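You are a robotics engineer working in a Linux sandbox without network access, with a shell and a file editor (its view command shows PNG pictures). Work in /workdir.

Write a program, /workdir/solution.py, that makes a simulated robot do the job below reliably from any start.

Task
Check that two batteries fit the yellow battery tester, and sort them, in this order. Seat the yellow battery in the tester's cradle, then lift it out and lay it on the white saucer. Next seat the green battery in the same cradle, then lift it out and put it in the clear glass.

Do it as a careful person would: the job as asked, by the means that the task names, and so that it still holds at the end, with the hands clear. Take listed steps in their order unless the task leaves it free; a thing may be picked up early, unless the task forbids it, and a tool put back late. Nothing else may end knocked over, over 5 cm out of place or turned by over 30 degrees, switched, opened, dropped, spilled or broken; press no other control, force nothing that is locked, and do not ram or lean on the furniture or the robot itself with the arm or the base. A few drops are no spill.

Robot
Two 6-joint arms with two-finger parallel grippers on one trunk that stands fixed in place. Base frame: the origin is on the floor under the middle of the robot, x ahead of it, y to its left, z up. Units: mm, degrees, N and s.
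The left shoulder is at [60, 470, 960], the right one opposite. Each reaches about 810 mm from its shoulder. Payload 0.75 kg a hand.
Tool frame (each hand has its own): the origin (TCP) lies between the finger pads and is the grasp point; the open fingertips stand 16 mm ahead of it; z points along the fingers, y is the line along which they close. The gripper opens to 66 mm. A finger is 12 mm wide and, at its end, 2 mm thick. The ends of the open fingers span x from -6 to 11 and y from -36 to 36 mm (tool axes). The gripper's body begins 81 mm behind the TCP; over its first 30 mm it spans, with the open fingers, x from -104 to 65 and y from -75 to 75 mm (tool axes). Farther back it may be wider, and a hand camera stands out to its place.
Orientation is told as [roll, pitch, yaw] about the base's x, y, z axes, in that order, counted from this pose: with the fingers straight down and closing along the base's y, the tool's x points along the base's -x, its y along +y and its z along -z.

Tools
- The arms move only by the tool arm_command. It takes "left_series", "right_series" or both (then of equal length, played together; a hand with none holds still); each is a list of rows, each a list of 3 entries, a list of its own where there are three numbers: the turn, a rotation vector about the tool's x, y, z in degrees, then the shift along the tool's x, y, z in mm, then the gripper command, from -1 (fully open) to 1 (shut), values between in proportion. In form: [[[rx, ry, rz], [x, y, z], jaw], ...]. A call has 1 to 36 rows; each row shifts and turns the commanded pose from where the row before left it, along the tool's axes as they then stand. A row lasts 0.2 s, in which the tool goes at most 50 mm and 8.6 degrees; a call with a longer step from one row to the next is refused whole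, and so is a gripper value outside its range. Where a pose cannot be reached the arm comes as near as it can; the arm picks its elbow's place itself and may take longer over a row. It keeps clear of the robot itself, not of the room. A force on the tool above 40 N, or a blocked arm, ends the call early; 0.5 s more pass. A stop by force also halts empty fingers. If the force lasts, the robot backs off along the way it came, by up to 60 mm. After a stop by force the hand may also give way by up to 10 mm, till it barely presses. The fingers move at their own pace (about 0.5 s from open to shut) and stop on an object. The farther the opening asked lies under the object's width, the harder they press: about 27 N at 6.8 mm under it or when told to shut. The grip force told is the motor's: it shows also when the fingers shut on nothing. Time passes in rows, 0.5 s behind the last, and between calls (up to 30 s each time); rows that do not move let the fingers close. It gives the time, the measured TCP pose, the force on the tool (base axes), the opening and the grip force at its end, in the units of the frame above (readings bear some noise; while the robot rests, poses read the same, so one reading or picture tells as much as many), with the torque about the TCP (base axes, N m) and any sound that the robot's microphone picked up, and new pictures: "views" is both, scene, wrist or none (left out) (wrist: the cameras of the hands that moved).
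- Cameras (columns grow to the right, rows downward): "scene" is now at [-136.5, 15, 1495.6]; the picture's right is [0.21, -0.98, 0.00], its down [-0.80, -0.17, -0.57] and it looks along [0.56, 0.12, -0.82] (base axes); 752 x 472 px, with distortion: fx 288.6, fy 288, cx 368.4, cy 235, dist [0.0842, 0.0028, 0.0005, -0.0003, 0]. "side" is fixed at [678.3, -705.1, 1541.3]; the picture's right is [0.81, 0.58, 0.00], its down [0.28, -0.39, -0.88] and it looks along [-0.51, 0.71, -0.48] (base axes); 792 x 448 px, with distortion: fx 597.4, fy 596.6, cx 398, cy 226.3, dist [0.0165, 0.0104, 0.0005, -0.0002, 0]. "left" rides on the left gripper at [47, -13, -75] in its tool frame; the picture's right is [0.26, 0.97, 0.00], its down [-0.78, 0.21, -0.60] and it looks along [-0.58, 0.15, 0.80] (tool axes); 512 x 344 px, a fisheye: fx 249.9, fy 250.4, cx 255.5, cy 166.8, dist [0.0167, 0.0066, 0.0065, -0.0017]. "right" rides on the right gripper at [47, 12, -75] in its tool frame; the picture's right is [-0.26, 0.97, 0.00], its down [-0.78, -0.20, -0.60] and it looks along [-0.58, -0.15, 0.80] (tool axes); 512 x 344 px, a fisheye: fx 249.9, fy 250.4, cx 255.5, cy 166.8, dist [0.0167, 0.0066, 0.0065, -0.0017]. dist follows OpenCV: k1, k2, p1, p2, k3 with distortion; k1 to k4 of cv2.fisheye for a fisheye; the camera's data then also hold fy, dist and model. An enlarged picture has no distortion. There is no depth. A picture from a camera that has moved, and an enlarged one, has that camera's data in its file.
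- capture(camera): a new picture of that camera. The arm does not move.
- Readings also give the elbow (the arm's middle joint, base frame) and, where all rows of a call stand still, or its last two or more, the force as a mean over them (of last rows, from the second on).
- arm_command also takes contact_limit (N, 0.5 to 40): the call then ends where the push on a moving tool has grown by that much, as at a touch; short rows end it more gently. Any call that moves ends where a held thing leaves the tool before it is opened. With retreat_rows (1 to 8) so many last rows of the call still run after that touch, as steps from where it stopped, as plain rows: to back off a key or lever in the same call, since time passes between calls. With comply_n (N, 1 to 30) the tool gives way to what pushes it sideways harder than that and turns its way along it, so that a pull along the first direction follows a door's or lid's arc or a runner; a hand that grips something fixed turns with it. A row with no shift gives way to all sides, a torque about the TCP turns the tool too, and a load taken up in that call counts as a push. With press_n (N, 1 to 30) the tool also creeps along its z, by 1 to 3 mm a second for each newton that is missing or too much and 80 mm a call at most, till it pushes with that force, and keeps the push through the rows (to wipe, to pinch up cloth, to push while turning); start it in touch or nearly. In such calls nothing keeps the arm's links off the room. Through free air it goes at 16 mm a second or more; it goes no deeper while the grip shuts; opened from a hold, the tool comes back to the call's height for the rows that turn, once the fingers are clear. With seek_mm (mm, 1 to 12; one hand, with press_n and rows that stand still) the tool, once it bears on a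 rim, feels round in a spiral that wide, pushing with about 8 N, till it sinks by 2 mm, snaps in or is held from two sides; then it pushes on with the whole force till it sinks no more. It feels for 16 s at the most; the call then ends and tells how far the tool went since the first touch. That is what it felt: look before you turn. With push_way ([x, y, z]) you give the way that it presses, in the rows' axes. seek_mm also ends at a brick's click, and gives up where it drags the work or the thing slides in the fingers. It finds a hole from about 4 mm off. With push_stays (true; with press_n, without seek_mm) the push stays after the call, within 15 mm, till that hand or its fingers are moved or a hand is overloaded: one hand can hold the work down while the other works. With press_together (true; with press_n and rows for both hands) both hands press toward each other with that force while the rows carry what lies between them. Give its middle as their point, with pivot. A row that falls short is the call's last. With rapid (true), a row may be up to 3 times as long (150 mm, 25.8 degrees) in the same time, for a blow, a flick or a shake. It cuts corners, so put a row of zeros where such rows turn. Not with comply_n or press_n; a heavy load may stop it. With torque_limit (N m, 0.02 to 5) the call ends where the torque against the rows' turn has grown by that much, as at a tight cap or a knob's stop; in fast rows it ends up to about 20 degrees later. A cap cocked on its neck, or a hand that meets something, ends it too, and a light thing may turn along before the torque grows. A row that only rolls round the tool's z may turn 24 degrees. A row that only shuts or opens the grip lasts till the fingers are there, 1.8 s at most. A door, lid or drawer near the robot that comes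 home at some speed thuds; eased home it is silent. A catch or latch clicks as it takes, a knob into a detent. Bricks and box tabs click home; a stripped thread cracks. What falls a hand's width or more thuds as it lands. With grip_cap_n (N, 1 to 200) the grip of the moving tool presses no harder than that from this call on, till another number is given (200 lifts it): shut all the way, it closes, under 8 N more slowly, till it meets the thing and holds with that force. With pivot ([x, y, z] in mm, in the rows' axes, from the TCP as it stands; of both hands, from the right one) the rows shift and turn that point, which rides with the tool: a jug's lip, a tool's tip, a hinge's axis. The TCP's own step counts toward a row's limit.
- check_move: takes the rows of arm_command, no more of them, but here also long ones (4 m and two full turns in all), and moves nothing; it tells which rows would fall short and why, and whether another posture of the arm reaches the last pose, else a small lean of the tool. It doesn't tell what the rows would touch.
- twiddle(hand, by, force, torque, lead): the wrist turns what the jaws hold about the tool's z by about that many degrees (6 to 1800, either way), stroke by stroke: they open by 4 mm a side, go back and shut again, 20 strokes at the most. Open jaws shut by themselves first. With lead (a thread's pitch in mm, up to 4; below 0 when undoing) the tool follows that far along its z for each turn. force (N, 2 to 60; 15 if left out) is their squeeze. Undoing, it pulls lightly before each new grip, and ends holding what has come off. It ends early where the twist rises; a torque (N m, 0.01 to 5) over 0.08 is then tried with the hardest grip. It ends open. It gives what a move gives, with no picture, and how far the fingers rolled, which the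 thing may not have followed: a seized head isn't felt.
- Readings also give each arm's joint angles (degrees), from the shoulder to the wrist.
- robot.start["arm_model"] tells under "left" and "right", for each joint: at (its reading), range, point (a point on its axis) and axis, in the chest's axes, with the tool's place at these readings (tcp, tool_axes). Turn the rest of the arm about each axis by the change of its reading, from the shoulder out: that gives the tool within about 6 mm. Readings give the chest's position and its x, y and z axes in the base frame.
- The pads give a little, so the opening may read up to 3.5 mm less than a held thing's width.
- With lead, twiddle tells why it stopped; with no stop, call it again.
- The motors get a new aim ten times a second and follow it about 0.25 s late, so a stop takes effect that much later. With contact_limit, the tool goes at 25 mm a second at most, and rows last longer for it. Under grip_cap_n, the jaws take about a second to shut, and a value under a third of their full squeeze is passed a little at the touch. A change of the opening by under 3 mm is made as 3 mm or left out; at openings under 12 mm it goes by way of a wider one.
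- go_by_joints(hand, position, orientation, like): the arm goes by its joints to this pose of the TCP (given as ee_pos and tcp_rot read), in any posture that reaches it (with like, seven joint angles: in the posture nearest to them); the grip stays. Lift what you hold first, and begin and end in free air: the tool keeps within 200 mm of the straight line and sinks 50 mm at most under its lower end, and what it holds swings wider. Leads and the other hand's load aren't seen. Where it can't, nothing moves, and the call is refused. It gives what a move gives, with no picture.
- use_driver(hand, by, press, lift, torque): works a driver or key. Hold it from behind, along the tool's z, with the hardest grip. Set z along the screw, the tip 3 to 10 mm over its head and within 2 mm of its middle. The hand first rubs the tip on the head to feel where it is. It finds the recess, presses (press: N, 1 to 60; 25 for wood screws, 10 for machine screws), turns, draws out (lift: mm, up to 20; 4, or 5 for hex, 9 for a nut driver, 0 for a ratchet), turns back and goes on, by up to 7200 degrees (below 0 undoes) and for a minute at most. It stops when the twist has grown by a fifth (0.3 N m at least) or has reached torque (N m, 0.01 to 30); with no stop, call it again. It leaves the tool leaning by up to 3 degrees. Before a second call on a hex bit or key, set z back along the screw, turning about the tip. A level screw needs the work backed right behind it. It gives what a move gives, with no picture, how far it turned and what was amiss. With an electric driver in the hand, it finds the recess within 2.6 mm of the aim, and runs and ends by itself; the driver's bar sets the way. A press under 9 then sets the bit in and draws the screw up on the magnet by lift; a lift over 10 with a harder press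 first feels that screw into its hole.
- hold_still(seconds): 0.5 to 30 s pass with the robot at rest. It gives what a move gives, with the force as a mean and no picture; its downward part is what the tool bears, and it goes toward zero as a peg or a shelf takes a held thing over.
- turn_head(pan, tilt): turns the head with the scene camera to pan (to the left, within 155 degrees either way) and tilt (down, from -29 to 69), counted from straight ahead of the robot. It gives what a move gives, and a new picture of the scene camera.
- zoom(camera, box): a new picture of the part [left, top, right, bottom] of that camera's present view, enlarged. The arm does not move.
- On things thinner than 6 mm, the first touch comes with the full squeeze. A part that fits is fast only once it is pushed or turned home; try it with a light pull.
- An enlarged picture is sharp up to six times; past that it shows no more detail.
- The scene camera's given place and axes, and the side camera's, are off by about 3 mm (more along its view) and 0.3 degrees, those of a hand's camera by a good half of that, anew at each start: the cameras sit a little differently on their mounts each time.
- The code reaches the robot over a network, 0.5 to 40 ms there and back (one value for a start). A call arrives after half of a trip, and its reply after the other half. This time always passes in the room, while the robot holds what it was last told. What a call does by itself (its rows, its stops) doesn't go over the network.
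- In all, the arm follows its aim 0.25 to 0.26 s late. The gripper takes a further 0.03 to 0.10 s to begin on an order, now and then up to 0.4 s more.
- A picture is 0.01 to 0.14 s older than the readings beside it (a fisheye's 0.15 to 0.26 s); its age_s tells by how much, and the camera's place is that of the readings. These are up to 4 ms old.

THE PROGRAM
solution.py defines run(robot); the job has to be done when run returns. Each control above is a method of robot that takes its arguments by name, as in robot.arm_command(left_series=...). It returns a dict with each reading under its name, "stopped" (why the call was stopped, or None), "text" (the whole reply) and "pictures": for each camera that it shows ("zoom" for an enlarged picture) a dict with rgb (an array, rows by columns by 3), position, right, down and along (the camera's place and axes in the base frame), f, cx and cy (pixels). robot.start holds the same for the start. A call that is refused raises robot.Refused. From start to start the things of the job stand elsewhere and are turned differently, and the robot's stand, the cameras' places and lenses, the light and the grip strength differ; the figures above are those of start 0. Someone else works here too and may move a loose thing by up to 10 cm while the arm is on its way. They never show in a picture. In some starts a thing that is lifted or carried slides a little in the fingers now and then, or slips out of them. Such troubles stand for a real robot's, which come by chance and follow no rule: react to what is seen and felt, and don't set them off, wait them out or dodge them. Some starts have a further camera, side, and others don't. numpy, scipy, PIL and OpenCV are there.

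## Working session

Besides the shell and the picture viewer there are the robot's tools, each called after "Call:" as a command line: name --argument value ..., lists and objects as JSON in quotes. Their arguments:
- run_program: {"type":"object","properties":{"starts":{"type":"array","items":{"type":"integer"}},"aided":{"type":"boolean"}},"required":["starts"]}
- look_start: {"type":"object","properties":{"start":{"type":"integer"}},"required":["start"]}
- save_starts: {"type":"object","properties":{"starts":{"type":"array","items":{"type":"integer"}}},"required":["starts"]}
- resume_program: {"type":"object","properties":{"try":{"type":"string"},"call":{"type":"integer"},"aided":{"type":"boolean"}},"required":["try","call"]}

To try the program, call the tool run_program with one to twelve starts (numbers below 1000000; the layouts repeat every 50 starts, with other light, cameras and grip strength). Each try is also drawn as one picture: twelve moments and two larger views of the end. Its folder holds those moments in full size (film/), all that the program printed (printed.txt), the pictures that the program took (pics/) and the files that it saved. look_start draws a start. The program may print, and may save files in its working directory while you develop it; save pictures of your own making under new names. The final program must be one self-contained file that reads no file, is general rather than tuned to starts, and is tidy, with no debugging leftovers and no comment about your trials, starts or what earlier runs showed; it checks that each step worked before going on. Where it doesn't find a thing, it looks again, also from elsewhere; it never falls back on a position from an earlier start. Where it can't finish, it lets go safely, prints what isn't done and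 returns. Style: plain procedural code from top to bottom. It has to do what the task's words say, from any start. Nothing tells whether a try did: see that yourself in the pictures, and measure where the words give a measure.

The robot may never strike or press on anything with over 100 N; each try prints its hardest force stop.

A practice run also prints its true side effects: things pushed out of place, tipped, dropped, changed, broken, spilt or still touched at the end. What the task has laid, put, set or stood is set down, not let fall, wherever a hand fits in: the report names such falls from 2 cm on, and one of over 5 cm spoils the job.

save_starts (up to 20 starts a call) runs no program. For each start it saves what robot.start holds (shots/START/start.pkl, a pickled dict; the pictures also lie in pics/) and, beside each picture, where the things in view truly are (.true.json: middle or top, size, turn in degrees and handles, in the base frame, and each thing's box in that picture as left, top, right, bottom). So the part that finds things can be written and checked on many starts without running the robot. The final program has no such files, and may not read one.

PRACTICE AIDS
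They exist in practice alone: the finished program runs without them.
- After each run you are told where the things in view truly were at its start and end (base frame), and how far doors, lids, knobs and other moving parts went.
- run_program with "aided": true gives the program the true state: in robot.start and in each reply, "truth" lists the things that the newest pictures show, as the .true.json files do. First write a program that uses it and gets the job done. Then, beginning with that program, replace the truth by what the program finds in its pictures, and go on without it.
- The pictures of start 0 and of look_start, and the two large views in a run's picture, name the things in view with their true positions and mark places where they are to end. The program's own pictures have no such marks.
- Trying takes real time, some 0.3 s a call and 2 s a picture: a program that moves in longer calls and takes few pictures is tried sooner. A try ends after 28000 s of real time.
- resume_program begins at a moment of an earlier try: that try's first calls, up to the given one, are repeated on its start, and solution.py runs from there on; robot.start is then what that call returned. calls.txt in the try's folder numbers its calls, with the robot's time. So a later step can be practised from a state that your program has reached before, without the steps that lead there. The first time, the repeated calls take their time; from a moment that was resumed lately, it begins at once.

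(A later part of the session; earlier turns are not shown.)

```bash
cd /workdir && cat > summ.py <<'E'
import pickle, json, glob, os, numpy as np
for s in sorted(int(x) for x in os.listdir('shots')):
    st=pickle.load(open(f'shots/{s}/start.pkl','rb'))
    th={}
    for f in glob.glob(f'shots/{s}/pics/*.true.json'):
        for t in json.load(open(f))['things']:
            th[(t['name'],tuple(t.get('centre',t.get('top'))))]=t
    print('==',s, list(st['pictures']), st['left_ee_pos'], st['left_tcp_rot'], st['right_ee_pos'], st['right_tcp_rot'], st.get('head pan, tilt'), st['chest position'], np.round(st['pictures']['scene']['position']))
    oth=set()
    for k,t in sorted(th.items()):
        if any(w in k[0] for w in ('batter','saucer','glass')) and 'button' not in k[0]: print('   ',k[0],k[1],t.get('size'),t.get('yaw'),t.get('tilt'),t.get('foot_top_z'))
        else: oth.add(k[0])
    print('    others:',[o for o in oth if 'key' not in o])
print({k:(v if k not in('pictures',) else None) for k,v in st.items()})
print({k:(v if k!='rgb' else v.shape) for k,v in st['pictures']['left'].items()})
E
python3 summ.py
```

```text
== 0 ['scene', 'right', 'left', 'side'] [295.9, 197.0, 1158.8] [0.5, 0.4, 0.0] [300.0, -469.6, 1157.4] [0.1, 0.5, -0.2] [12.0, 55.0] [0.1, -0.1, 960.0] [-136.   15. 1496.]
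    battery tester (390.0, 150.0, 893.0) [90.0, 120.0, 26.0] -90.0 0 [880.0, 906.0]
    battery tester cradle (352.0, 150.0, 898.0) [20.0, 56.0] 0.0 None None
    rechargeable battery (232.0, -56.0, 887.0) [49.0, 14.0, 14.0] -42.0 9 [879.0, 895.0]
    rechargeable battery (272.0, 142.0, 887.0) [49.0, 14.0, 14.0] -64.0 9 [879.0, 895.0]
    saucer (412.0, -39.0, 889.0) [140.0, 140.0, 18.0] 69.0 0 [880.0, 898.0]
    water glass (331.0, 260.0, 926.0) [70.0, 67.0, 92.0] -58.0 0 [880.0, 972.0]
    others: ['battery test button']
== 1 ['scene', 'right', 'left', 'side'] [261.7, 327.4, 1189.2] [0.4, 0.4, 0.0] [300.2, -469.9, 1157.1] [-0.1, 0.5, 0.1] [11.3, 44.0] [0.1, -0.1, 960.2] [-126.   16. 1510.]
    battery tester (390.0, 200.0, 893.0) [90.0, 120.0, 26.0] -90.0 0 [880.0, 906.0]
    battery tester cradle (352.0, 200.0, 898.0) [20.0, 56.0] 0.0 None None
    rechargeable battery (262.0, 15.0, 887.0) [49.0, 14.0, 14.0] -124.0 9 [879.0, 895.0]
    rechargeable battery (369.0, 308.0, 887.0) [49.0, 14.0, 14.0] 111.0 9 [879.0, 895.0]
    saucer (423.0, 34.0, 889.0) [140.0, 140.0, 18.0] 87.0 0 [880.0, 898.0]
    water glass (257.0, 322.0, 926.0) [70.0, 67.0, 92.0] 12.0 0 [880.0, 972.0]
    others: ['battery test button']
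== 2 ['scene', 'right', 'left', 'side'] [295.2, 296.9, 1159.8] [0.4, 0.4, 0.0] [300.3, -469.9, 1158.0] [0.0, 0.4, -0.2] [-2.4, 50.7] [-0.1, -0.0, 959.9] [-131.   -3. 1501.]
    battery tester (390.0, 150.0, 893.0) [90.0, 120.0, 26.0] -90.0 0 [880.0, 906.0]
    battery tester cradle (352.0, 150.0, 898.0) [20.0, 56.0] 0.0 None None
    rechargeable battery (241.0, 183.0, 887.0) [49.0, 14.0, 14.0] -92.0 9 [879.0, 895.0]
    rechargeable battery (243.0, 9.0, 887.0) [49.0, 14.0, 14.0] -54.0 9 [879.0, 895.0]
    saucer (319.0, -141.0, 889.0) [140.0, 140.0, 18.0] 174.0 0 [880.0, 898.0]
    water glass (406.0, 290.0, 926.0) [70.0, 67.0, 92.0] -38.0 0 [880.0, 972.0]
    others: ['battery test button']
== 3 ['scene', 'right', 'left', 'side'] [317.4, 274.0, 1159.1] [0.5, 0.4, 0.0] [300.1, -470.1, 1157.3] [-0.1, 0.4, 0.2] [15.5, 53.3] [-0.0, 0.1, 959.7] [-136.   20. 1498.]
    battery tester (390.0, 150.0, 893.0) [90.0, 120.0, 26.0] -90.0 0 [880.0, 906.0]
    battery tester cradle (352.0, 150.0, 898.0) [20.0, 56.0] 0.0 None None
    rechargeable battery (252.0, 135.0, 887.0) [49.0, 14.0, 14.0] -179.0 9 [879.0, 895.0]
    rechargeable battery (259.0, 34.0, 887.0) [49.0, 14.0, 14.0] -150.0 9 [879.0, 895.0]
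    saucer (410.0, -90.0, 889.0) [140.0, 140.0, 18.0] 178.0 0 [880.0, 898.0]
    water glass (332.0, 335.0, 926.0) [70.0, 67.0, 92.0] 92.0 0 [880.0, 972.0]
    others: ['battery test button']
== 4 ['scene', 'right', 'left', 'side'] [258.7, 329.8, 1199.7] [0.3, 0.3, 0.0] [300.5, -469.8, 1157.2] [0.1, 0.5, -0.2] [14.1, 45.9] [-0.1, -0.1, 959.9] [-129.   20. 1508.]
    battery tester (390.0, 200.0, 893.0) [90.0, 120.0, 26.0] -90.0 0 [880.0, 906.0]
    battery tester cradle (352.0, 200.0, 898.0) [20.0, 56.0] 0.0 None None
    rechargeable battery (236.0, 226.0, 887.0) [49.0, 14.0, 14.0] -41.0 9 [879.0, 895.0]
    rechargeable battery (293.0, 266.0, 887.0) [49.0, 14.0, 14.0] 59.0 9 [879.0, 895.0]
    saucer (295.0, -62.0, 889.0) [140.0, 140.0, 18.0] 136.0 0 [880.0, 898.0]
    water glass (319.0, 375.0, 926.0) [70.0, 67.0, 92.0] 28.0 0 [880.0, 972.0]
    others: ['battery test button']
== 5 ['scene', 'right', 'left', 'side'] [308.5, 437.2, 1160.1] [0.0, 0.3, 0.0] [300.2, -469.7, 1158.0] [0.1, 0.4, 0.0] [7.6, 50.4] [0.1, -0.1, 959.9] [-131.   10. 1502.]
    battery tester cradle (352.0, 200.0, 898.0) [20.0, 56.0] 0.0 None None
    rechargeable battery (254.0, 341.0, 887.0) [49.0, 14.0, 14.0] -57.0 9 [879.0, 895.0]
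    rechargeable battery (420.0, 82.0, 887.0) [49.0, 14.0, 14.0] 22.0 9 [879.0, 895.0]
    saucer (404.0, -67.0, 889.0) [140.0, 140.0, 18.0] -54.0 0 [880.0, 898.0]
    water glass (385.0, 349.0, 926.0) [70.0, 67.0, 92.0] 117.0 0 [880.0, 972.0]
    others: []
== 6 ['scene', 'right', 'left', 'side'] [282.0, 309.9, 1186.6] [0.3, 0.3, 0.0] [300.2, -470.0, 1157.3] [0.1, 0.5, -0.2] [20.2, 50.2] [-0.1, 0.1, 960.0] [-135.   26. 1502.]
    battery tester (440.0, 150.0, 893.0) [90.0, 120.0, 26.0] -90.0 0 [880.0, 906.0]
    battery tester cradle (402.0, 150.0, 898.0) [20.0, 56.0] 0.0 None None
    rechargeable battery (321.0, 349.0, 887.0) [49.0, 14.0, 14.0] 96.0 9 [879.0, 895.0]
    rechargeable battery (349.0, 71.0, 887.0) [49.0, 14.0, 14.0] 98.0 9 [879.0, 895.0]
    saucer (406.0, -123.0, 889.0) [140.0, 140.0, 18.0] 130.0 0 [880.0, 898.0]
    water glass (491.0, 314.0, 926.0) [70.0, 67.0, 92.0] 64.0 0 [880.0, 972.0]
    others: ['battery test button']
== 7 ['scene', 'right', 'left', 'side'] [258.1, 329.9, 1192.1] [0.3, 0.3, 0.0] [300.4, -470.0, 1157.9] [-0.1, 0.4, -0.2] [6.7, 49.2] [0.2, 0.0, 959.9] [-130.    9. 1503.]
    battery tester cradle (352.0, 150.0, 898.0) [20.0, 56.0] 0.0 None None
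    rechargeable battery (226.0, 105.0, 887.0) [49.0, 14.0, 14.0] -68.0 9 [879.0, 895.0]
    rechargeable battery (424.0, 251.0, 887.0) [49.0, 14.0, 14.0] 118.0 9 [879.0, 895.0]
    saucer (371.0, -110.0, 889.0) [140.0, 140.0, 18.0] 86.0 0 [880.0, 898.0]
    water glass (278.0, 344.0, 926.0) [70.0, 67.0, 92.0] -103.0 0 [880.0, 972.0]
    others: ['battery test button']
== 8 ['scene', 'right', 'left', 'side'] [266.3, 323.6, 1191.6] [0.4, 0.5, 0.0] [300.0, -469.8, 1157.5] [0.1, 0.4, -0.2] [28.9, 47.4] [0.0, -0.0, 960.0] [-138.   38. 1506.]
    battery tester (390.0, 200.0, 893.0) [90.0, 120.0, 26.0] -90.0 0 [880.0, 906.0]
    battery tester cradle (352.0, 200.0, 898.0) [20.0, 56.0] 0.0 None None
    rechargeable battery (233.0, 211.0, 887.0) [49.0, 14.0, 14.0] -72.0 9 [879.0, 895.0]
    rechargeable battery (294.0, 224.0, 887.0) [49.0, 14.0, 14.0] 125.0 9 [879.0, 895.0]
    saucer (409.0, 15.0, 889.0) [140.0, 140.0, 18.0] -173.0 0 [880.0, 898.0]
    water glass (366.0, 314.0, 926.0) [70.0, 67.0, 92.0] 19.0 0 [880.0, 972.0]
    others: ['battery test button']
== 9 ['scene', 'right', 'left', 'side'] [290.1, 203.0, 1158.5] [0.4, 0.5, -0.1] [280.0, -76.6, 1156.9] [-0.6, 0.3, 0.1] [18.4, 49.4] [0.0, 0.1, 959.9] [-133.   24. 1503.]
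    battery tester (390.0, 100.0, 893.0) [90.0, 120.0, 26.0] -90.0 0 [880.0, 906.0]
    battery tester cradle (352.0, 100.0, 898.0) [20.0, 56.0] 0.0 None None
    rechargeable battery (227.0, 25.0, 887.0) [49.0, 14.0, 14.0] -94.0 9 [879.0, 895.0]
    rechargeable battery (250.0, 169.0, 887.0) [49.0, 14.0, 14.0] -48.0 9 [879.0, 895.0]
    saucer (435.0, -126.0, 889.0) [140.0, 140.0, 18.0] 101.0 0 [880.0, 898.0]
    water glass (439.0, 233.0, 926.0) [70.0, 67.0, 92.0] -32.0 0 [880.0, 972.0]
    others: ['battery test button']
== 10 ['scene', 'right', 'left', 'side'] [276.7, 314.6, 1182.9] [0.4, 0.4, 0.0] [300.3, -470.6, 1157.2] [-0.1, 0.5, 0.0] [1.6, 47.6] [-0.0, 0.1, 959.9] [-128.    2. 1505.]
    battery tester (390.0, 200.0, 893.0) [90.0, 120.0, 26.0] -90.0 0 [880.0, 906.0]
    battery tester cradle (352.0, 200.0, 898.0) [20.0, 56.0] 0.0 None None
    rechargeable battery (244.0, 238.0, 887.0) [49.0, 14.0, 14.0] -22.0 9 [879.0, 895.0]
    rechargeable battery (375.0, 319.0, 887.0) [49.0, 14.0, 14.0] 28.0 9 [879.0, 895.0]
    saucer (403.0, -84.0, 889.0) [140.0, 140.0, 18.0] 98.0 0 [880.0, 898.0]
    water glass (254.0, 352.0, 926.0) [70.0, 67.0, 92.0] 149.0 0 [880.0, 972.0]
    others: ['battery test button']
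== 11 ['scene', 'right', 'left', 'side'] [313.7, 277.8, 1159.0] [0.5, 0.5, 0.0] [300.4, -470.1, 1157.5] [0.1, 0.5, -0.2] [2.7, 55.7] [-0.1, -0.0, 960.0] [-136.    3. 1495.]
    battery tester cradle (402.0, 100.0, 898.0) [20.0, 56.0] 0.0 None None
    rechargeable battery (298.0, 161.0, 887.0) [49.0, 14.0, 14.0] 143.0 9 [879.0, 895.0]
    rechargeable battery (350.0, 60.0, 887.0) [49.0, 14.0, 14.0] -83.0 9 [879.0, 895.0]
    saucer (464.0, -95.0, 889.0) [140.0, 140.0, 18.0] -149.0 0 [880.0, 898.0]
    water glass (406.0, 229.0, 926.0) [70.0, 67.0, 92.0] -1.0 0 [880.0, 972.0]
    others: ['battery test button']
== 12 ['scene', 'right', 'left', 'side'] [308.5, 321.0, 1159.4] [0.2, 0.5, -0.1] [300.3, -469.8, 1158.0] [0.1, 0.3, -0.2] [13.9, 47.5] [0.1, 0.2, 960.0] [-130.   19. 1505.]
    battery tester (390.0, 200.0, 893.0) [90.0, 120.0, 26.0] -90.0 0 [880.0, 906.0]
    battery tester cradle (352.0, 200.0, 898.0) [20.0, 56.0] 0.0 None None
    rechargeable battery (238.0, 91.0, 887.0) [49.0, 14.0, 14.0] -33.0 9 [879.0, 895.0]
    rechargeable battery (291.0, 203.0, 887.0) [49.0, 14.0, 14.0] -167.0 9 [879.0, 895.0]
    saucer (332.0, -31.0, 889.0) [140.0, 140.0, 18.0] 67.0 0 [880.0, 898.0]
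    water glass (397.0, 367.0, 926.0) [70.0, 67.0, 92.0] -57.0 0 [880.0, 972.0]
    others: ['battery test button']
== 13 ['scene', 'right', 'left', 'side'] [287.5, 304.3, 1159.6] [0.2, 0.4, 0.0] [299.9, -470.7, 1157.9] [-0.1, 0.4, 0.0] [10.1, 57.4] [-0.1, -0.1, 960.0] [-138.   12. 1493.]
    battery tester (390.0, 150.0, 893.0) [90.0, 120.0, 26.0] -90.0 0 [880.0, 906.0]
    battery tester cradle (352.0, 150.0, 898.0) [20.0, 56.0] 0.0 None None
    rechargeable battery (247.0, 66.0, 887.0) [49.0, 14.0, 14.0] -36.0 9 [879.0, 895.0]
    rechargeable battery (309.0, 331.0, 887.0) [49.0, 14.0, 14.0] -81.0 9 [879.0, 895.0]
    saucer (365.0, -52.0, 889.0) [140.0, 140.0, 18.0] -82.0 0 [880.0, 898.0]
    water glass (383.0, 303.0, 926.0) [70.0, 67.0, 92.0] 144.0 0 [880.0, 972.0]
    others: ['battery test button']
== 14 ['scene', 'right', 'left', 'side'] [306.4, 367.5, 1159.5] [0.1, 0.5, -0.1] [300.0, -470.1, 1158.0] [-0.1, 0.3, -0.2] [19.9, 51.4] [-0.0, 0.1, 960.0] [-136.   26. 1500.]
    battery tester cradle (352.0, 200.0, 898.0) [20.0, 56.0] 0.0 None None
    rechargeable battery (384.0, 316.0, 887.0) [49.0, 14.0, 14.0] 26.0 9 [879.0, 895.0]
    rechargeable battery (397.0, 114.0, 887.0) [49.0, 14.0, 14.0] -13.0 9 [879.0, 895.0]
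    saucer (271.0, -62.0, 889.0) [140.0, 140.0, 18.0] -102.0 0 [880.0, 898.0]
    water glass (386.0, 408.0, 926.0) [70.0, 67.0, 92.0] -104.0 0 [880.0, 972.0]
    others: ['battery test button']
== 15 ['scene', 'right', 'left', 'side'] [286.5, 305.7, 1179.3] [0.4, 0.4, 0.0] [299.8, -470.0, 1157.8] [-0.1, 0.4, -0.2] [-7.4, 54.7] [-0.3, 0.1, 959.9] [-135.   -9. 1496.]
    battery tester (390.0, 150.0, 893.0) [90.0, 120.0, 26.0] -90.0 0 [880.0, 906.0]
    battery tester cradle (352.0, 150.0, 898.0) [20.0, 56.0] 0.0 None None
    rechargeable battery (296.0, 119.0, 887.0) [49.0, 14.0, 14.0] 66.0 9 [879.0, 895.0]
    rechargeable battery (313.0, 266.0, 887.0) [49.0, 14.0, 14.0] 53.0 9 [879.0, 895.0]
    saucer (309.0, -115.0, 889.0) [140.0, 140.0, 18.0] 80.0 0 [880.0, 898.0]
    water glass (427.0, 293.0, 926.0) [70.0, 67.0, 92.0] -63.0 0 [880.0, 972.0]
    others: ['battery test button']
== 16 ['scene', 'right', 'left', 'side'] [280.9, 217.2, 1158.5] [0.6, 0.4, 0.0] [300.0, -470.2, 1157.6] [-0.1, 0.4, 0.0] [6.0, 42.4] [-0.0, -0.0, 960.1] [-124.    9. 1513.]
    battery tester (440.0, 100.0, 893.0) [90.0, 120.0, 26.0] -90.0 0 [880.0, 906.0]
    battery tester cradle (402.0, 100.0, 898.0) [20.0, 56.0] 0.0 None None
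    rechargeable battery (287.0, 122.0, 887.0) [49.0, 14.0, 14.0] 175.0 9 [879.0, 895.0]
    rechargeable battery (289.0, -59.0, 887.0) [49.0, 14.0, 14.0] -45.0 9 [879.0, 895.0]
    saucer (445.0, -49.0, 889.0) [140.0, 140.0, 18.0] 84.0 0 [880.0, 898.0]
    water glass (362.0, 288.0, 926.0) [70.0, 67.0, 92.0] 15.0 0 [880.0, 972.0]
    others: ['battery test button']
== 17 ['scene', 'right', 'left', 'side'] [285.7, 374.8, 1180.9] [0.2, 0.4, 0.0] [300.3, -470.0, 1157.5] [0.1, 0.5, -0.2] [4.6, 43.2] [-0.0, -0.1, 960.0] [-125.    7. 1512.]
    battery tester cradle (352.0, 200.0, 898.0) [20.0, 56.0] 0.0 None None
    rechargeable battery (235.0, 370.0, 887.0) [49.0, 14.0, 14.0] -7.0 9 [879.0, 895.0]
    rechargeable battery (333.0, 81.0, 887.0) [49.0, 14.0, 14.0] -21.0 9 [879.0, 895.0]
    saucer (422.0, -83.0, 889.0) [140.0, 140.0, 18.0] 168.0 0 [880.0, 898.0]
    water glass (422.0, 319.0, 926.0) [70.0, 67.0, 92.0] 133.0 0 [880.0, 972.0]
    others: ['battery test button']
== 18 ['scene', 'right', 'left', 'side'] [331.9, 349.1, 1159.6] [0.3, 0.5, 0.0] [300.2, -470.1, 1157.7] [-0.1, 0.5, 0.2] [11.3, 43.9] [-0.1, -0.1, 960.0] [-126.   16. 1511.]
    battery tester cradle (402.0, 150.0, 898.0) [20.0, 56.0] 0.0 None None
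    rechargeable battery (270.0, 270.0, 887.0) [49.0, 14.0, 14.0] -72.0 9 [879.0, 895.0]
    rechargeable battery (304.0, 193.0, 887.0) [49.0, 14.0, 14.0] -14.0 9 [879.0, 895.0]
    saucer (439.0, -77.0, 889.0) [140.0, 140.0, 18.0] -126.0 0 [880.0, 898.0]
    water glass (444.0, 317.0, 926.0) [70.0, 67.0, 92.0] -175.0 0 [880.0, 972.0]
    others: []
== 19 ['scene', 'right', 'left', 'side'] [333.0, 413.8, 1159.5] [0.2, 0.5, 0.0] [300.2, -470.5, 1157.4] [0.1, 0.4, 0.0] [-2.9, 43.3] [-0.0, 0.0, 960.0] [-124.   -4. 1511.]
    battery tester cradle (402.0, 200.0, 898.0) [20.0, 56.0] 0.0 None None
    rechargeable battery (289.0, 102.0, 887.0) [49.0, 14.0, 14.0] -9.0 9 [879.0, 895.0]
    rechargeable battery (300.0, 270.0, 887.0) [49.0, 14.0, 14.0] -60.0 9 [879.0, 895.0]
    saucer (427.0, -55.0, 889.0) [140.0, 140.0, 18.0] 113.0 0 [880.0, 898.0]
    water glass (480.0, 384.0, 926.0) [70.0, 67.0, 92.0] 111.0 0 [880.0, 972.0]
    others: []
== 20 ['scene', 'right', 'left', 'side'] [308.7, 438.2, 1159.5] [0.2, 0.5, 0.0] [299.7, -469.5, 1157.3] [0.1, 0.5, -0.1] [13.9, 49.8] [-0.0, -0.1, 959.9] [-132.   18. 1502.]
    battery tester cradle (352.0, 200.0, 898.0) [20.0, 56.0] 0.0 None None
    rechargeable battery (270.0, 335.0, 887.0) [49.0, 14.0, 14.0] 157.0 9 [879.0, 895.0]
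    rechargeable battery (302.0, 124.0, 887.0) [49.0, 14.0, 14.0] 69.0 9 [879.0, 895.0]
    saucer (400.0, -78.0, 889.0) [140.0, 140.0, 18.0] 10.0 0 [880.0, 898.0]
    water glass (385.0, 352.0, 926.0) [70.0, 67.0, 92.0] -120.0 0 [880.0, 972.0]
    others: []
== 21 ['scene', 'right', 'left', 'side'] [255.9, 136.7, 1159.1] [0.5, 0.3, -0.1] [300.2, -470.3, 1157.4] [-0.1, 0.5, -0.1] [17.5, 54.5] [-0.0, -0.1, 959.9] [-138.   22. 1496.]
    battery tester (440.0, 100.0, 893.0) [90.0, 120.0, 26.0] -90.0 0 [880.0, 906.0]
    battery tester cradle (402.0, 100.0, 898.0) [20.0, 56.0] 0.0 None None
    rechargeable battery (317.0, 165.0, 887.0) [49.0, 14.0, 14.0] -21.0 9 [879.0, 895.0]
    rechargeable battery (362.0, -8.0, 887.0) [49.0, 14.0, 14.0] -75.0 9 [879.0, 895.0]
    saucer (361.0, -182.0, 889.0) [140.0, 140.0, 18.0] -97.0 0 [880.0, 898.0]
    water glass (446.0, 248.0, 926.0) [70.0, 67.0, 92.0] 59.0 0 [880.0, 972.0]
    others: ['battery test button']
== 22 ['scene', 'right', 'left', 'side'] [298.8, 293.3, 1158.7] [0.4, 0.5, -0.1] [300.3, -469.4, 1158.1] [0.1, 0.3, -0.1] [22.0, 47.2] [-0.2, 0.1, 959.9] [-133.   30. 1506.]
    battery tester (390.0, 150.0, 893.0) [90.0, 120.0, 26.0] -90.0 0 [880.0, 906.0]
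    battery tester cradle (352.0, 150.0, 898.0) [20.0, 56.0] 0.0 None None
    rechargeable battery (282.0, 365.0, 887.0) [49.0, 14.0, 14.0] -72.0 9 [879.0, 895.0]
    rechargeable battery (298.0, 43.0, 887.0) [49.0, 14.0, 14.0] -76.0 9 [879.0, 895.0]
    saucer (277.0, -146.0, 889.0) [140.0, 140.0, 18.0] -4.0 0 [880.0, 898.0]
    water glass (344.0, 275.0, 926.0) [70.0, 67.0, 92.0] 115.0 0 [880.0, 972.0]
    others: ['battery test button']
== 23 ['scene', 'right', 'left', 'side'] [336.3, 438.6, 1159.5] [0.0, 0.5, -0.1] [300.1, -470.8, 1157.6] [-0.1, 0.5, 0.0] [-2.7, 53.0] [-0.0, -0.0, 960.1] [-133.   -4. 1498.]
    battery tester cradle (352.0, 150.0, 898.0) [20.0, 56.0] 0.0 None None
    rechargeable battery (250.0, 43.0, 887.0) [49.0, 14.0, 14.0] -109.0 9 [879.0, 895.0]
    rechargeable battery (329.0, 377.0, 887.0) [49.0, 14.0, 14.0] 120.0 9 [879.0, 895.0]
    saucer (292.0, -132.0, 889.0) [140.0, 140.0, 18.0] -16.0 0 [880.0, 898.0]
    water glass (446.0, 339.0, 926.0) [70.0, 67.0, 92.0] -176.0 0 [880.0, 972.0]
    others: []
== 24 ['scene', 'right', 'left', 'side'] [340.7, 486.2, 1159.4] [-0.1, 0.6, 0.0] [299.8, -469.9, 1157.5] [0.1, 0.5, 0.2] [3.6, 49.3] [0.1, 0.1, 960.0] [-130.    5. 1503.]
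    battery tester cradle (352.0, 200.0, 898.0) [20.0, 56.0] 0.0 None None
    rechargeable battery (260.0, 369.0, 887.0) [49.0, 14.0, 14.0] 16.0 9 [879.0, 895.0]
    rechargeable battery (271.0, 158.0, 887.0) [49.0, 14.0, 14.0] 158.0 9 [879.0, 895.0]
    saucer (370.0, -80.0, 889.0) [140.0, 140.0, 18.0] 29.0 0 [880.0, 898.0]
    water glass (441.0, 351.0, 926.0) [70.0, 67.0, 92.0] 94.0 0 [880.0, 972.0]
    others: []
== 25 ['scene', 'right', 'left', 'side'] [346.5, 380.7, 1159.4] [0.2, 0.5, 0.1] [300.1, -469.4, 1157.5] [0.1, 0.5, -0.2] [-6.3, 39.8] [-0.0, -0.1, 959.9] [-122.   -9. 1517.]
    battery tester cradle (352.0, 150.0, 898.0) [20.0, 56.0] 0.0 None None
    rechargeable battery (293.0, 32.0, 887.0) [49.0, 14.0, 14.0] 170.0 9 [879.0, 895.0]
    rechargeable battery (319.0, 256.0, 887.0) [49.0, 14.0, 14.0] 91.0 9 [879.0, 895.0]
    saucer (428.0, -1.0, 889.0) [140.0, 140.0, 18.0] 17.0 0 [880.0, 898.0]
    water glass (439.0, 260.0, 926.0) [70.0, 67.0, 92.0] -65.0 0 [880.0, 972.0]
    others: []
== 26 ['scene', 'right', 'left', 'side'] [302.0, 290.1, 1184.0] [0.3, 0.2, -0.2] [300.5, -470.4, 1157.4] [-0.1, 0.5, -0.2] [24.4, 58.1] [-0.0, -0.1, 960.1] [-144.   28. 1492.]
    battery tester (440.0, 150.0, 893.0) [90.0, 120.0, 26.0] -90.0 0 [880.0, 906.0]
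    battery tester cradle (402.0, 150.0, 898.0) [20.0, 56.0] 0.0 None None
    rechargeable battery (297.0, 55.0, 887.0) [49.0, 14.0, 14.0] 173.0 9 [879.0, 895.0]
    rechargeable battery (434.0, 321.0, 887.0) [49.0, 14.0, 14.0] 130.0 9 [879.0, 895.0]
    saucer (459.0, 6.0, 889.0) [140.0, 140.0, 18.0] -91.0 0 [880.0, 898.0]
    water glass (352.0, 339.0, 926.0) [70.0, 67.0, 92.0] 24.0 0 [880.0, 972.0]
    others: ['battery test button']
== 27 ['scene', 'right', 'left', 'side'] [302.6, 185.1, 1159.1] [0.3, 0.5, 0.0] [300.4, -470.1, 1157.9] [-0.1, 0.5, 0.2] [-1.2, 48.7] [-0.2, -0.0, 960.0] [-129.   -2. 1504.]
    battery tester (440.0, 100.0, 893.0) [90.0, 120.0, 26.0] -90.0 0 [880.0, 906.0]
    battery tester cradle (402.0, 100.0, 898.0) [20.0, 56.0] 0.0 None None
    rechargeable battery (281.0, 74.0, 887.0) [49.0, 14.0, 14.0] 110.0 9 [879.0, 895.0]
    rechargeable battery (293.0, 198.0, 887.0) [49.0, 14.0, 14.0] -111.0 9 [879.0, 895.0]
    saucer (396.0, -195.0, 889.0) [140.0, 140.0, 18.0] 89.0 0 [880.0, 898.0]
    water glass (483.0, 256.0, 926.0) [70.0, 67.0, 92.0] -80.0 0 [880.0, 972.0]
    others: ['battery test button']
== 28 ['scene', 'right', 'left', 'side'] [289.4, 303.3, 1180.2] [0.4, 0.4, 0.0] [300.2, -470.3, 1157.8] [-0.1, 0.4, -0.2] [20.0, 40.8] [-0.1, 0.1, 960.0] [-128.   29. 1515.]
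    battery tester (390.0, 200.0, 893.0) [90.0, 120.0, 26.0] -90.0 0 [880.0, 906.0]
    battery tester cradle (352.0, 200.0, 898.0) [20.0, 56.0] 0.0 None None
    rechargeable battery (254.0, 302.0, 887.0) [49.0, 14.0, 14.0] -1.0 9 [879.0, 895.0]
    rechargeable battery (281.0, 141.0, 887.0) [49.0, 14.0, 14.0] 160.0 9 [879.0, 895.0]
    saucer (358.0, -73.0, 889.0) [140.0, 140.0, 18.0] -39.0 0 [880.0, 898.0]
    water glass (358.0, 353.0, 926.0) [70.0, 67.0, 92.0] 178.0 0 [880.0, 972.0]
    others: ['battery test button']
== 29 ['scene', 'right', 'left', 'side'] [308.6, 283.8, 1159.0] [0.5, 0.4, 0.0] [300.2, -469.9, 1157.6] [0.1, 0.5, -0.1] [3.3, 56.7] [-0.0, 0.1, 960.1] [-137.    4. 1494.]
    battery tester (440.0, 200.0, 893.0) [90.0, 120.0, 26.0] -90.0 0 [880.0, 906.0]
    battery tester cradle (402.0, 200.0, 898.0) [20.0, 56.0] 0.0 None None
    rechargeable battery (313.0, 293.0, 887.0) [49.0, 14.0, 14.0] 95.0 9 [879.0, 895.0]
    rechargeable battery (321.0, 131.0, 887.0) [49.0, 14.0, 14.0] -127.0 9 [879.0, 895.0]
    saucer (386.0, -84.0, 889.0) [140.0, 140.0, 18.0] -104.0 0 [880.0, 898.0]
    water glass (393.0, 311.0, 926.0) [70.0, 67.0, 92.0] 120.0 0 [880.0, 972.0]
    others: ['battery test button']
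== 30 ['scene', 'right', 'left', 'side'] [311.3, 280.0, 1159.1] [0.2, 0.5, 0.0] [300.6, -469.5, 1157.6] [0.1, 0.4, -0.1] [14.3, 45.5] [-0.1, -0.1, 960.1] [-129.   20. 1508.]
    battery tester (440.0, 150.0, 893.0) [90.0, 120.0, 26.0] -90.0 0 [880.0, 906.0]
    battery tester cradle (402.0, 150.0, 898.0) [20.0, 56.0] 0.0 None None
    rechargeable battery (313.0, -41.0, 887.0) [49.0, 14.0, 14.0] 110.0 9 [879.0, 895.0]
    rechargeable battery (325.0, 237.0, 887.0) [49.0, 14.0, 14.0] -135.0 9 [879.0, 895.0]
    saucer (489.0, -44.0, 889.0) [140.0, 140.0, 18.0] 95.0 0 [880.0, 898.0]
    water glass (418.0, 306.0, 926.0) [70.0, 67.0, 92.0] -142.0 0 [880.0, 972.0]
    others: ['battery test button']
== 31 ['scene', 'right', 'left', 'side'] [313.2, 277.7, 1180.3] [0.4, 0.6, 0.0] [300.0, -470.8, 1158.0] [0.0, 0.4, 0.0] [7.7, 40.8] [-0.1, -0.1, 959.9] [-123.   11. 1515.]
    battery tester cradle (352.0, 100.0, 898.0) [20.0, 56.0] 0.0 None None
    rechargeable battery (266.0, 40.0, 887.0) [49.0, 14.0, 14.0] -101.0 9 [879.0, 895.0]
    rechargeable battery (285.0, 309.0, 887.0) [49.0, 14.0, 14.0] 151.0 9 [879.0, 895.0]
    saucer (358.0, -166.0, 889.0) [140.0, 140.0, 18.0] -129.0 0 [880.0, 898.0]
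    water glass (408.0, 257.0, 926.0) [70.0, 67.0, 92.0] -131.0 0 [880.0, 972.0]
    others: []
== 32 ['scene', 'right', 'left', 'side'] [303.7, 289.0, 1159.9] [0.3, 0.3, 0.0] [300.2, -469.9, 1158.1] [0.1, 0.4, -0.2] [7.2, 46.6] [-0.0, 0.0, 960.1] [-128.   10. 1507.]
    battery tester (390.0, 150.0, 893.0) [90.0, 120.0, 26.0] -90.0 0 [880.0, 906.0]
    battery tester cradle (352.0, 150.0, 898.0) [20.0, 56.0] 0.0 None None
    rechargeable battery (223.0, 96.0, 887.0) [49.0, 14.0, 14.0] 102.0 9 [879.0, 895.0]
    rechargeable battery (227.0, 268.0, 887.0) [49.0, 14.0, 14.0] 113.0 9 [879.0, 895.0]
    saucer (370.0, -107.0, 889.0) [140.0, 140.0, 18.0] -126.0 0 [880.0, 898.0]
    water glass (408.0, 340.0, 926.0) [70.0, 67.0, 92.0] 156.0 0 [880.0, 972.0]
    others: ['battery test button']
== 33 ['scene', 'right', 'left', 'side'] [302.6, 185.1, 1158.3] [0.6, 0.4, -0.1] [271.5, -101.9, 1157.6] [-0.7, 0.4, 0.1] [-7.9, 55.6] [-0.1, 0.1, 960.0] [-136.  -10. 1495.]
    battery tester (390.0, 100.0, 893.0) [90.0, 120.0, 26.0] -90.0 0 [880.0, 906.0]
    battery tester cradle (352.0, 100.0, 898.0) [20.0, 56.0] 0.0 None None
    rechargeable battery (239.0, 73.0, 887.0) [49.0, 14.0, 14.0] 91.0 9 [879.0, 895.0]
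    rechargeable battery (416.0, -3.0, 887.0) [49.0, 14.0, 14.0] -113.0 9 [879.0, 895.0]
    saucer (343.0, -174.0, 889.0) [140.0, 140.0, 18.0] -112.0 0 [880.0, 898.0]
    water glass (309.0, 218.0, 926.0) [70.0, 67.0, 92.0] -178.0 0 [880.0, 972.0]
    others: ['battery test button']
== 34 ['scene', 'right', 'left', 'side'] [282.2, 215.0, 1158.4] [0.6, 0.4, -0.1] [300.0, -470.0, 1157.7] [-0.1, 0.5, 0.2] [12.9, 42.8] [0.1, -0.0, 960.2] [-126.   18. 1512.]
    battery tester (440.0, 100.0, 893.0) [90.0, 120.0, 26.0] -90.0 0 [880.0, 906.0]
    battery tester cradle (402.0, 100.0, 898.0) [20.0, 56.0] 0.0 None None
    rechargeable battery (314.0, 110.0, 887.0) [49.0, 14.0, 14.0] 180.0 9 [879.0, 895.0]
    rechargeable battery (383.0, 14.0, 887.0) [49.0, 14.0, 14.0] -108.0 9 [879.0, 895.0]
    saucer (326.0, -133.0, 889.0) [140.0, 140.0, 18.0] 154.0 0 [880.0, 898.0]
    water glass (425.0, 275.0, 926.0) [70.0, 67.0, 92.0] 148.0 0 [880.0, 972.0]
    others: ['battery test button']
== 35 ['scene', 'right', 'left', 'side'] [313.7, 374.1, 1159.7] [0.2, 0.4, 0.0] [300.6, -469.9, 1157.4] [0.2, 0.4, 0.1] [1.5, 56.2] [0.2, -0.0, 959.9] [-136.    2. 1494.]
    battery tester cradle (352.0, 150.0, 898.0) [20.0, 56.0] 0.0 None None
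    rechargeable battery (229.0, 81.0, 887.0) [49.0, 14.0, 14.0] 83.0 9 [879.0, 895.0]
    rechargeable battery (327.0, 249.0, 887.0) [49.0, 14.0, 14.0] -121.0 9 [879.0, 895.0]
    saucer (290.0, -118.0, 889.0) [140.0, 140.0, 18.0] -20.0 0 [880.0, 898.0]
    water glass (297.0, 334.0, 926.0) [70.0, 67.0, 92.0] -63.0 0 [880.0, 972.0]
    others: []
== 36 ['scene', 'right', 'left', 'side'] [300.1, 292.7, 1159.3] [0.4, 0.4, 0.0] [300.4, -469.8, 1158.1] [0.1, 0.3, 0.2] [12.6, 41.6] [0.0, 0.1, 960.0] [-125.   18. 1514.]
    battery tester (390.0, 150.0, 893.0) [90.0, 120.0, 26.0] -90.0 0 [880.0, 906.0]
    battery tester cradle (352.0, 150.0, 898.0) [20.0, 56.0] 0.0 None None
    rechargeable battery (306.0, 247.0, 887.0) [49.0, 14.0, 14.0] 88.0 9 [879.0, 895.0]
    rechargeable battery (307.0, 15.0, 887.0) [49.0, 14.0, 14.0] -10.0 9 [879.0, 895.0]
    saucer (400.0, -110.0, 889.0) [140.0, 140.0, 18.0] 96.0 0 [880.0, 898.0]
    water glass (399.0, 327.0, 926.0) [70.0, 67.0, 92.0] 34.0 0 [880.0, 972.0]
    others: ['battery test button']
== 37 ['scene', 'right', 'left', 'side'] [333.8, 361.2, 1159.8] [0.3, 0.5, 0.0] [300.2, -469.3, 1157.3] [0.2, 0.5, 0.2] [-9.6, 47.2] [-0.1, 0.1, 960.0] [-129.  -13. 1506.]
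    battery tester cradle (402.0, 150.0, 898.0) [20.0, 56.0] 0.0 None None
    rechargeable battery (324.0, 179.0, 887.0) [49.0, 14.0, 14.0] -47.0 9 [879.0, 895.0]
    rechargeable battery (345.0, 253.0, 887.0) [49.0, 14.0, 14.0] -91.0 9 [879.0, 895.0]
    saucer (462.0, -122.0, 889.0) [140.0, 140.0, 18.0] -60.0 0 [880.0, 898.0]
    water glass (453.0, 252.0, 926.0) [70.0, 67.0, 92.0] 79.0 0 [880.0, 972.0]
    others: []
{'stopped': None, 'text': 'clock: 0.0\nleft_ee_pos: [333.8, 361.2, 1159.8]\nleft_tcp_rot: [0.3, 0.5, 0.0]\nleft_wrist_force: [0.4, 0.1, 0.9]\nleft_wrist_torque: [0.04, 0.0, -0.01]\nleft_finger_gap: 66.0\nleft_finger_force: 0.1\nleft_joint angles: [21.7, -9.1, 0.0, 80.9, -0.1, 108.8, 21.6]\nleft_elbow: [71.0, 466.1, 1266.0]\nright_ee_pos: [300.2, -469.3, 1157.3]\nright_tcp_rot: [0.2, 0.5, 0.2]\nright_wrist_force: [-0.4, -1.0, 0.0]\nright_wrist_torque: [-0.02, -0.01, -0.02]\nright_finger_gap: 66.0\nright_finger_force: 0.1\nright_joint angles: [0.0, -19.2, 0.0, 91.0, 0.2, 108.9, -0.2]\nright_elbow: [17.1, -470.0, 1263.1]\nchest position: [-0.1, 0.1, 960.0]\nchest axes: [[1.0, 0.0, 0.0], [0.0, 1.0, 0.0], [0.0, 0.0, 1.0]]\nhead pan, tilt: [-9.6, 47.2]', 'clock': 0.0, 'left_ee_pos': [333.8, 361.2, 1159.8], 'left_tcp_rot': [0.3, 0.5, 0.0], 'left_wrist_force': [0.4, 0.1, 0.9], 'left_wrist_torque': [0.04, 0.0, -0.01], 'left_finger_gap': 66.0, 'left_finger_force': 0.1, 'left_joint angles': [21.7, -9.1, 0.0, 80.9, -0.1, 108.8, 21.6], 'left_elbow': [71.0, 466.1, 1266.0], 'right_ee_pos': [300.2, -469.3, 1157.3], 'right_tcp_rot': [0.2, 0.5, 0.2], 'right_wrist_force': [-0.4, -1.0, 0.0], 'right_wrist_torque': [-0.02, -0.01, -0.02], 'right_finger_gap': 66.0, 'right_finger_force': 0.1, 'right_joint angles': [0.0, -19.2, 0.0, 91.0, 0.2, 108.9, -0.2], 'right_elbow': [17.1,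 -470.0, 1263.1], 'chest position': [-0.1, 0.1, 960.0], 'chest axes': [[1.0, 0.0, 0.0], [0.0, 1.0, 0.0], [0.0, 0.0, 1.0]], 'head pan, tilt': [-9.6, 47.2], 'pictures': None, 'arm_model': {'left': {'at': [21.72, -9.07, 0.0, 80.86, -0.05, 108.8, 21.61], 'range': [[-175.0, 175.0], [-104.0, 70.0], [0.0, 0.0], [2.0, 178.0], [-175.0, 175.0], [-105.0, 126.0], [-175.0, 175.0]], 'point': [[60.0, 470.0, -48.0], [60.0, 470.0, 0.0], [60.0, 470.0, 0.0], [70.7, 465.7, 305.6], [247.2, 395.4, 368.1], [335.4, 360.3, 399.4], [334.5, 360.8, 294.7]], 'axis': [[0.0, 0.0, -1.0], [0.3701, 0.929, 0.0], [0.0, 0.0, 0.0], [0.3701, 0.929, 0.0], [-0.8825, 0.3516, -0.3125], [0.3698, 0.9291, 0.0009], [0.0093, -0.0047, 0.9999]], 'slides': [False, False, False, False, False, False, False], 'tcp': [333.7, 361.2, 199.7], 'tool_axes': [[-1.0, 0.0008, 0.0085], [0.0008, 1.0, 0.0046], [-0.0085, 0.0047, -1.0]]}, 'right': {'at': [0.02, -19.23, 0.0, 90.95, 0.16, 108.87, -0.18], 'range': [[-175.0, 175.0], [-104.0, 70.0], [0.0, 0.0], [2.0, 178.0], [-175.0, 175.0], [-105.0, 126.0], [-175.0, 175.0]], 'point': [[60.0, -470.0, -48.1], [60.0, -470.0, 0.0], [60.0, -470.0, 0.0], [17.4, -470.0, 302.9], [207.3, -470.0, 365.6], [302.2, -469.9, 397.0], [301.2, -469.7, 292.3]], 'axis': [[0.0, 0.0, 1.0], [-0.0003, 1.0, 0.0], [0.0, 0.0, 0.0], [-0.0003, 1.0, 0.0], [0.9495, 0.0003, 0.3137], [-0.0012, 1.0, 0.0026], [-0.0102, 0.0026, -0.9999]], 'slides': [False, False, False, False, False, False, False], 'tcp': [300.3, -469.4, 197.3], 'tool_axes': [[-1.0, -0.0036, 0.0094], [-0.0036, 1.0, 0.0027], [-0.0094, 0.0026, -1.0]]}}}
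{'position': array([ 286.9,  347.6, 1235.1]), 'right': array([-0.254 ,  0.9672,  0.0064]), 'down': array([0.7819, 0.2014, 0.59  ]), 'along': array([ 0.5693,  0.1548, -0.8074]), 'f': 249.9, 'cx': 255.5, 'cy': 166.8, 'fy': 250.4, 'dist': array([ 0.0167,  0.0066,  0.0065, -0.0017]), 'model': 'fisheye', 'age_s': 0.211, 'rgb': (344, 512, 3)}
```

```bash
cd /workdir && mkdir -p v && cat > mont.py <<'E'
import pickle, numpy as np, cv2, sys
def mont(ims, cols, path):
    h=max(i.shape[0] for i in ims); w=max(i.shape[1] for i in ims)
    rows=(len(ims)+cols-1)//cols
    M=np.zeros((rows*h,cols*w,3),np.uint8)
    for k,i in enumerate(ims):
        if i.ndim==2: i=np.dstack([i]*3)
        M[k//cols*h:k//cols*h+i.shape[0],k%cols*w:k%cols*w+i.shape[1]]=i
    cv2.imwrite(path,M[...,::-1])
if __name__=='__main__':
    S=[pickle.load(open(f'shots/{s}/start.pkl','rb')) for s in range(38)]
    mont([s['pictures']['scene']['rgb'] for s in S[:6]],2,'v/scene_a.png')
    mont([s['pictures']['left']['rgb'] for s in S[:12]],3,'v/left_a.png')
    mont([s['pictures']['side']['rgb'] for s in S[:6]],2,'v/side_a.png')
    for s in S: print({k:(p['rgb'].shape,p['f'],p['model']) for k,p in s['pictures'].items()}, np.round(s['pictures']['side']['position']))
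E
python3 mont.py
```

```text
{'scene': ((472, 752, 3), 288.6, 'radial'), 'right': ((344, 512, 3), 249.9, 'fisheye'), 'left': ((344, 512, 3), 249.9, 'fisheye'), 'side': ((448, 792, 3), 597.4, 'radial')} [ 678. -705. 1541.]
{'scene': ((472, 752, 3), 383.2, 'radial'), 'right': ((344, 512, 3), 249.9, 'fisheye'), 'left': ((344, 512, 3), 249.9, 'fisheye'), 'side': ((448, 792, 3), 597.4, 'radial')} [  77. -923. 1976.]
{'scene': ((472, 752, 3), 324.2, 'radial'), 'right': ((344, 512, 3), 249.9, 'fisheye'), 'left': ((344, 512, 3), 249.9, 'fisheye'), 'side': ((448, 792, 3), 597.4, 'radial')} [-510.  403. 2027.]
{'scene': ((472, 752, 3), 283.8, 'radial'), 'right': ((344, 512, 3), 249.9, 'fisheye'), 'left': ((344, 512, 3), 249.9, 'fisheye'), 'side': ((448, 792, 3), 597.4, 'radial')} [-209.  402. 1729.]
{'scene': ((472, 752, 3), 293.6, 'radial'), 'right': ((344, 512, 3), 249.9, 'fisheye'), 'left': ((344, 512, 3), 249.9, 'fisheye'), 'side': ((448, 792, 3), 597.4, 'radial')} [ 767. -638. 1535.]
{'scene': ((472, 752, 3), 364.2, 'radial'), 'right': ((344, 512, 3), 249.9, 'fisheye'), 'left': ((344, 512, 3), 249.9, 'fisheye'), 'side': ((448, 792, 3), 597.4, 'radial')} [-320.  453. 1610.]
{'scene': ((472, 752, 3), 354.1, 'radial'), 'right': ((344, 512, 3), 249.9, 'fisheye'), 'left': ((344, 512, 3), 249.9, 'fisheye'), 'side': ((448, 792, 3), 597.4, 'radial')} [-340.  315. 1654.]
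{'scene': ((472, 752, 3), 329.7, 'radial'), 'right': ((344, 512, 3), 249.9, 'fisheye'), 'left': ((344, 512, 3), 249.9, 'fisheye'), 'side': ((448, 792, 3), 565.8, 'radial')} [ 475. -702. 1660.]
{'scene': ((472, 752, 3), 327.1, 'radial'), 'right': ((344, 512, 3), 249.9, 'fisheye'), 'left': ((344, 512, 3), 249.9, 'fisheye'), 'side': ((448, 792, 3), 597.4, 'radial')} [-432.  298. 1578.]
{'scene': ((472, 752, 3), 313.2, 'radial'), 'right': ((344, 512, 3), 249.9, 'fisheye'), 'left': ((344, 512, 3), 249.9, 'fisheye'), 'side': ((448, 792, 3), 597.4, 'radial')} [-278.  402. 1589.]
{'scene': ((472, 752, 3), 285.1, 'radial'), 'right': ((344, 512, 3), 249.9, 'fisheye'), 'left': ((344, 512, 3), 249.9, 'fisheye'), 'side': ((448, 792, 3), 597.4, 'radial')} [-290.  347. 1703.]
{'scene': ((472, 752, 3), 304.7, 'radial'), 'right': ((344, 512, 3), 249.9, 'fisheye'), 'left': ((344, 512, 3), 249.9, 'fisheye'), 'side': ((448, 792, 3), 597.4, 'radial')} [ 781. -624. 1570.]
{'scene': ((472, 752, 3), 299.5, 'radial'), 'right': ((344, 512, 3), 249.9, 'fisheye'), 'left': ((344, 512, 3), 249.9, 'fisheye'), 'side': ((448, 792, 3), 597.4, 'radial')} [-510.  372. 1551.]
{'scene': ((472, 752, 3), 327.2, 'radial'), 'right': ((344, 512, 3), 249.9, 'fisheye'), 'left': ((344, 512, 3), 249.9, 'fisheye'), 'side': ((448, 792, 3), 561.9, 'radial')} [ 642. -672. 1641.]
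{'scene': ((472, 752, 3), 334.5, 'radial'), 'right': ((344, 512, 3), 249.9, 'fisheye'), 'left': ((344, 512, 3), 249.9, 'fisheye'), 'side': ((448, 792, 3), 597.4, 'radial')} [ 509. -662. 1748.]
{'scene': ((472, 752, 3), 333.0, 'radial'), 'right': ((344, 512, 3), 249.9, 'fisheye'), 'left': ((344, 512, 3), 249.9, 'fisheye'), 'side': ((448, 792, 3), 597.4, 'radial')} [  731. -1037.  1763.]
{'scene': ((472, 752, 3), 358.3, 'radial'), 'right': ((344, 512, 3), 249.9, 'fisheye'), 'left': ((344, 512, 3), 249.9, 'fisheye'), 'side': ((448, 792, 3), 597.4, 'radial')} [-322.  361. 1577.]
{'scene': ((472, 752, 3), 267.2, 'radial'), 'right': ((344, 512, 3), 249.9, 'fisheye'), 'left': ((344, 512, 3), 249.9, 'fisheye'), 'side': ((448, 792, 3), 597.4, 'radial')} [-277.  134. 1833.]
{'scene': ((472, 752, 3), 295.2, 'radial'), 'right': ((344, 512, 3), 249.9, 'fisheye'), 'left': ((344, 512, 3), 249.9, 'fisheye'), 'side': ((448, 792, 3), 545.2, 'radial')} [ 196. -609. 1826.]
{'scene': ((472, 752, 3), 298.1, 'radial'), 'right': ((344, 512, 3), 249.9, 'fisheye'), 'left': ((344, 512, 3), 249.9, 'fisheye'), 'side': ((448, 792, 3), 597.4, 'radial')} [ 748. -593. 1738.]
{'scene': ((472, 752, 3), 364.5, 'radial'), 'right': ((344, 512, 3), 249.9, 'fisheye'), 'left': ((344, 512, 3), 249.9, 'fisheye'), 'side': ((448, 792, 3), 597.4, 'radial')} [-194.  457. 1727.]
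{'scene': ((472, 752, 3), 291.2, 'radial'), 'right': ((344, 512, 3), 249.9, 'fisheye'), 'left': ((344, 512, 3), 249.9, 'fisheye'), 'side': ((448, 792, 3), 509.8, 'radial')} [ -46. -535. 1805.]
{'scene': ((472, 752, 3), 284.7, 'radial'), 'right': ((344, 512, 3), 249.9, 'fisheye'), 'left': ((344, 512, 3), 249.9, 'fisheye'), 'side': ((448, 792, 3), 597.4, 'radial')} [-399.  406. 1630.]
{'scene': ((472, 752, 3), 379.2, 'radial'), 'right': ((344, 512, 3), 249.9, 'fisheye'), 'left': ((344, 512, 3), 249.9, 'fisheye'), 'side': ((448, 792, 3), 524.0, 'radial')} [ 197. -684. 1728.]
{'scene': ((472, 752, 3), 321.5, 'radial'), 'right': ((344, 512, 3), 249.9, 'fisheye'), 'left': ((344, 512, 3), 249.9, 'fisheye'), 'side': ((448, 792, 3), 597.4, 'radial')} [-297.  402. 1741.]
{'scene': ((472, 752, 3), 290.7, 'radial'), 'right': ((344, 512, 3), 249.9, 'fisheye'), 'left': ((344, 512, 3), 249.9, 'fisheye'), 'side': ((448, 792, 3), 597.4, 'radial')} [-226.  468. 1603.]
{'scene': ((472, 752, 3), 296.8, 'radial'), 'right': ((344, 512, 3), 249.9, 'fisheye'), 'left': ((344, 512, 3), 249.9, 'fisheye'), 'side': ((448, 792, 3), 585.4, 'radial')} [ 598. -730. 1618.]
{'scene': ((472, 752, 3), 291.1, 'radial'), 'right': ((344, 512, 3), 249.9, 'fisheye'), 'left': ((344, 512, 3), 249.9, 'fisheye'), 'side': ((448, 792, 3), 426.1, 'radial')} [  59. -586. 1836.]
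{'scene': ((472, 752, 3), 304.4, 'radial'), 'right': ((344, 512, 3), 249.9, 'fisheye'), 'left': ((344, 512, 3), 249.9, 'fisheye'), 'side': ((448, 792, 3), 557.7, 'radial')} [ 230. -677. 1758.]
{'scene': ((472, 752, 3), 301.2, 'radial'), 'right': ((344, 512, 3), 249.9, 'fisheye'), 'left': ((344, 512, 3), 249.9, 'fisheye'), 'side': ((448, 792, 3), 597.4, 'radial')} [ 888. -982. 1698.]
{'scene': ((472, 752, 3), 325.0, 'radial'), 'right': ((344, 512, 3), 249.9, 'fisheye'), 'left': ((344, 512, 3), 249.9, 'fisheye'), 'side': ((448, 792, 3), 597.4, 'radial')} [ 160. -880. 2030.]
{'scene': ((472, 752, 3), 310.0, 'radial'), 'right': ((344, 512, 3), 249.9, 'fisheye'), 'left': ((344, 512, 3), 249.9, 'fisheye'), 'side': ((448, 792, 3), 597.4, 'radial')} [ 706. -507. 1734.]
{'scene': ((472, 752, 3), 382.1, 'radial'), 'right': ((344, 512, 3), 249.9, 'fisheye'), 'left': ((344, 512, 3), 249.9, 'fisheye'), 'side': ((448, 792, 3), 597.4, 'radial')} [ 776. -674. 1550.]
{'scene': ((472, 752, 3), 290.5, 'radial'), 'right': ((344, 512, 3), 249.9, 'fisheye'), 'left': ((344, 512, 3), 249.9, 'fisheye'), 'side': ((448, 792, 3), 597.4, 'radial')} [ -23.  414. 1706.]
{'scene': ((472, 752, 3), 320.6, 'radial'), 'right': ((344, 512, 3), 249.9, 'fisheye'), 'left': ((344, 512, 3), 249.9, 'fisheye'), 'side': ((448, 792, 3), 597.4, 'radial')} [ 743. -678. 1587.]
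{'scene': ((472, 752, 3), 325.1, 'radial'), 'right': ((344, 512, 3), 249.9, 'fisheye'), 'left': ((344, 512, 3), 249.9, 'fisheye'), 'side': ((448, 792, 3), 597.4, 'radial')} [-165.  421. 1803.]
{'scene': ((472, 752, 3), 381.8, 'radial'), 'right': ((344, 512, 3), 249.9, 'fisheye'), 'left': ((344, 512, 3), 249.9, 'fisheye'), 'side': ((448, 792, 3), 597.4, 'radial')} [-215.  256. 1817.]
{'scene': ((472, 752, 3), 326.0, 'radial'), 'right': ((344, 512, 3), 249.9, 'fisheye'), 'left': ((344, 512, 3), 249.9, 'fisheye'), 'side': ((448, 792, 3), 587.2, 'radial')} [ -30.  347. 1786.]
```

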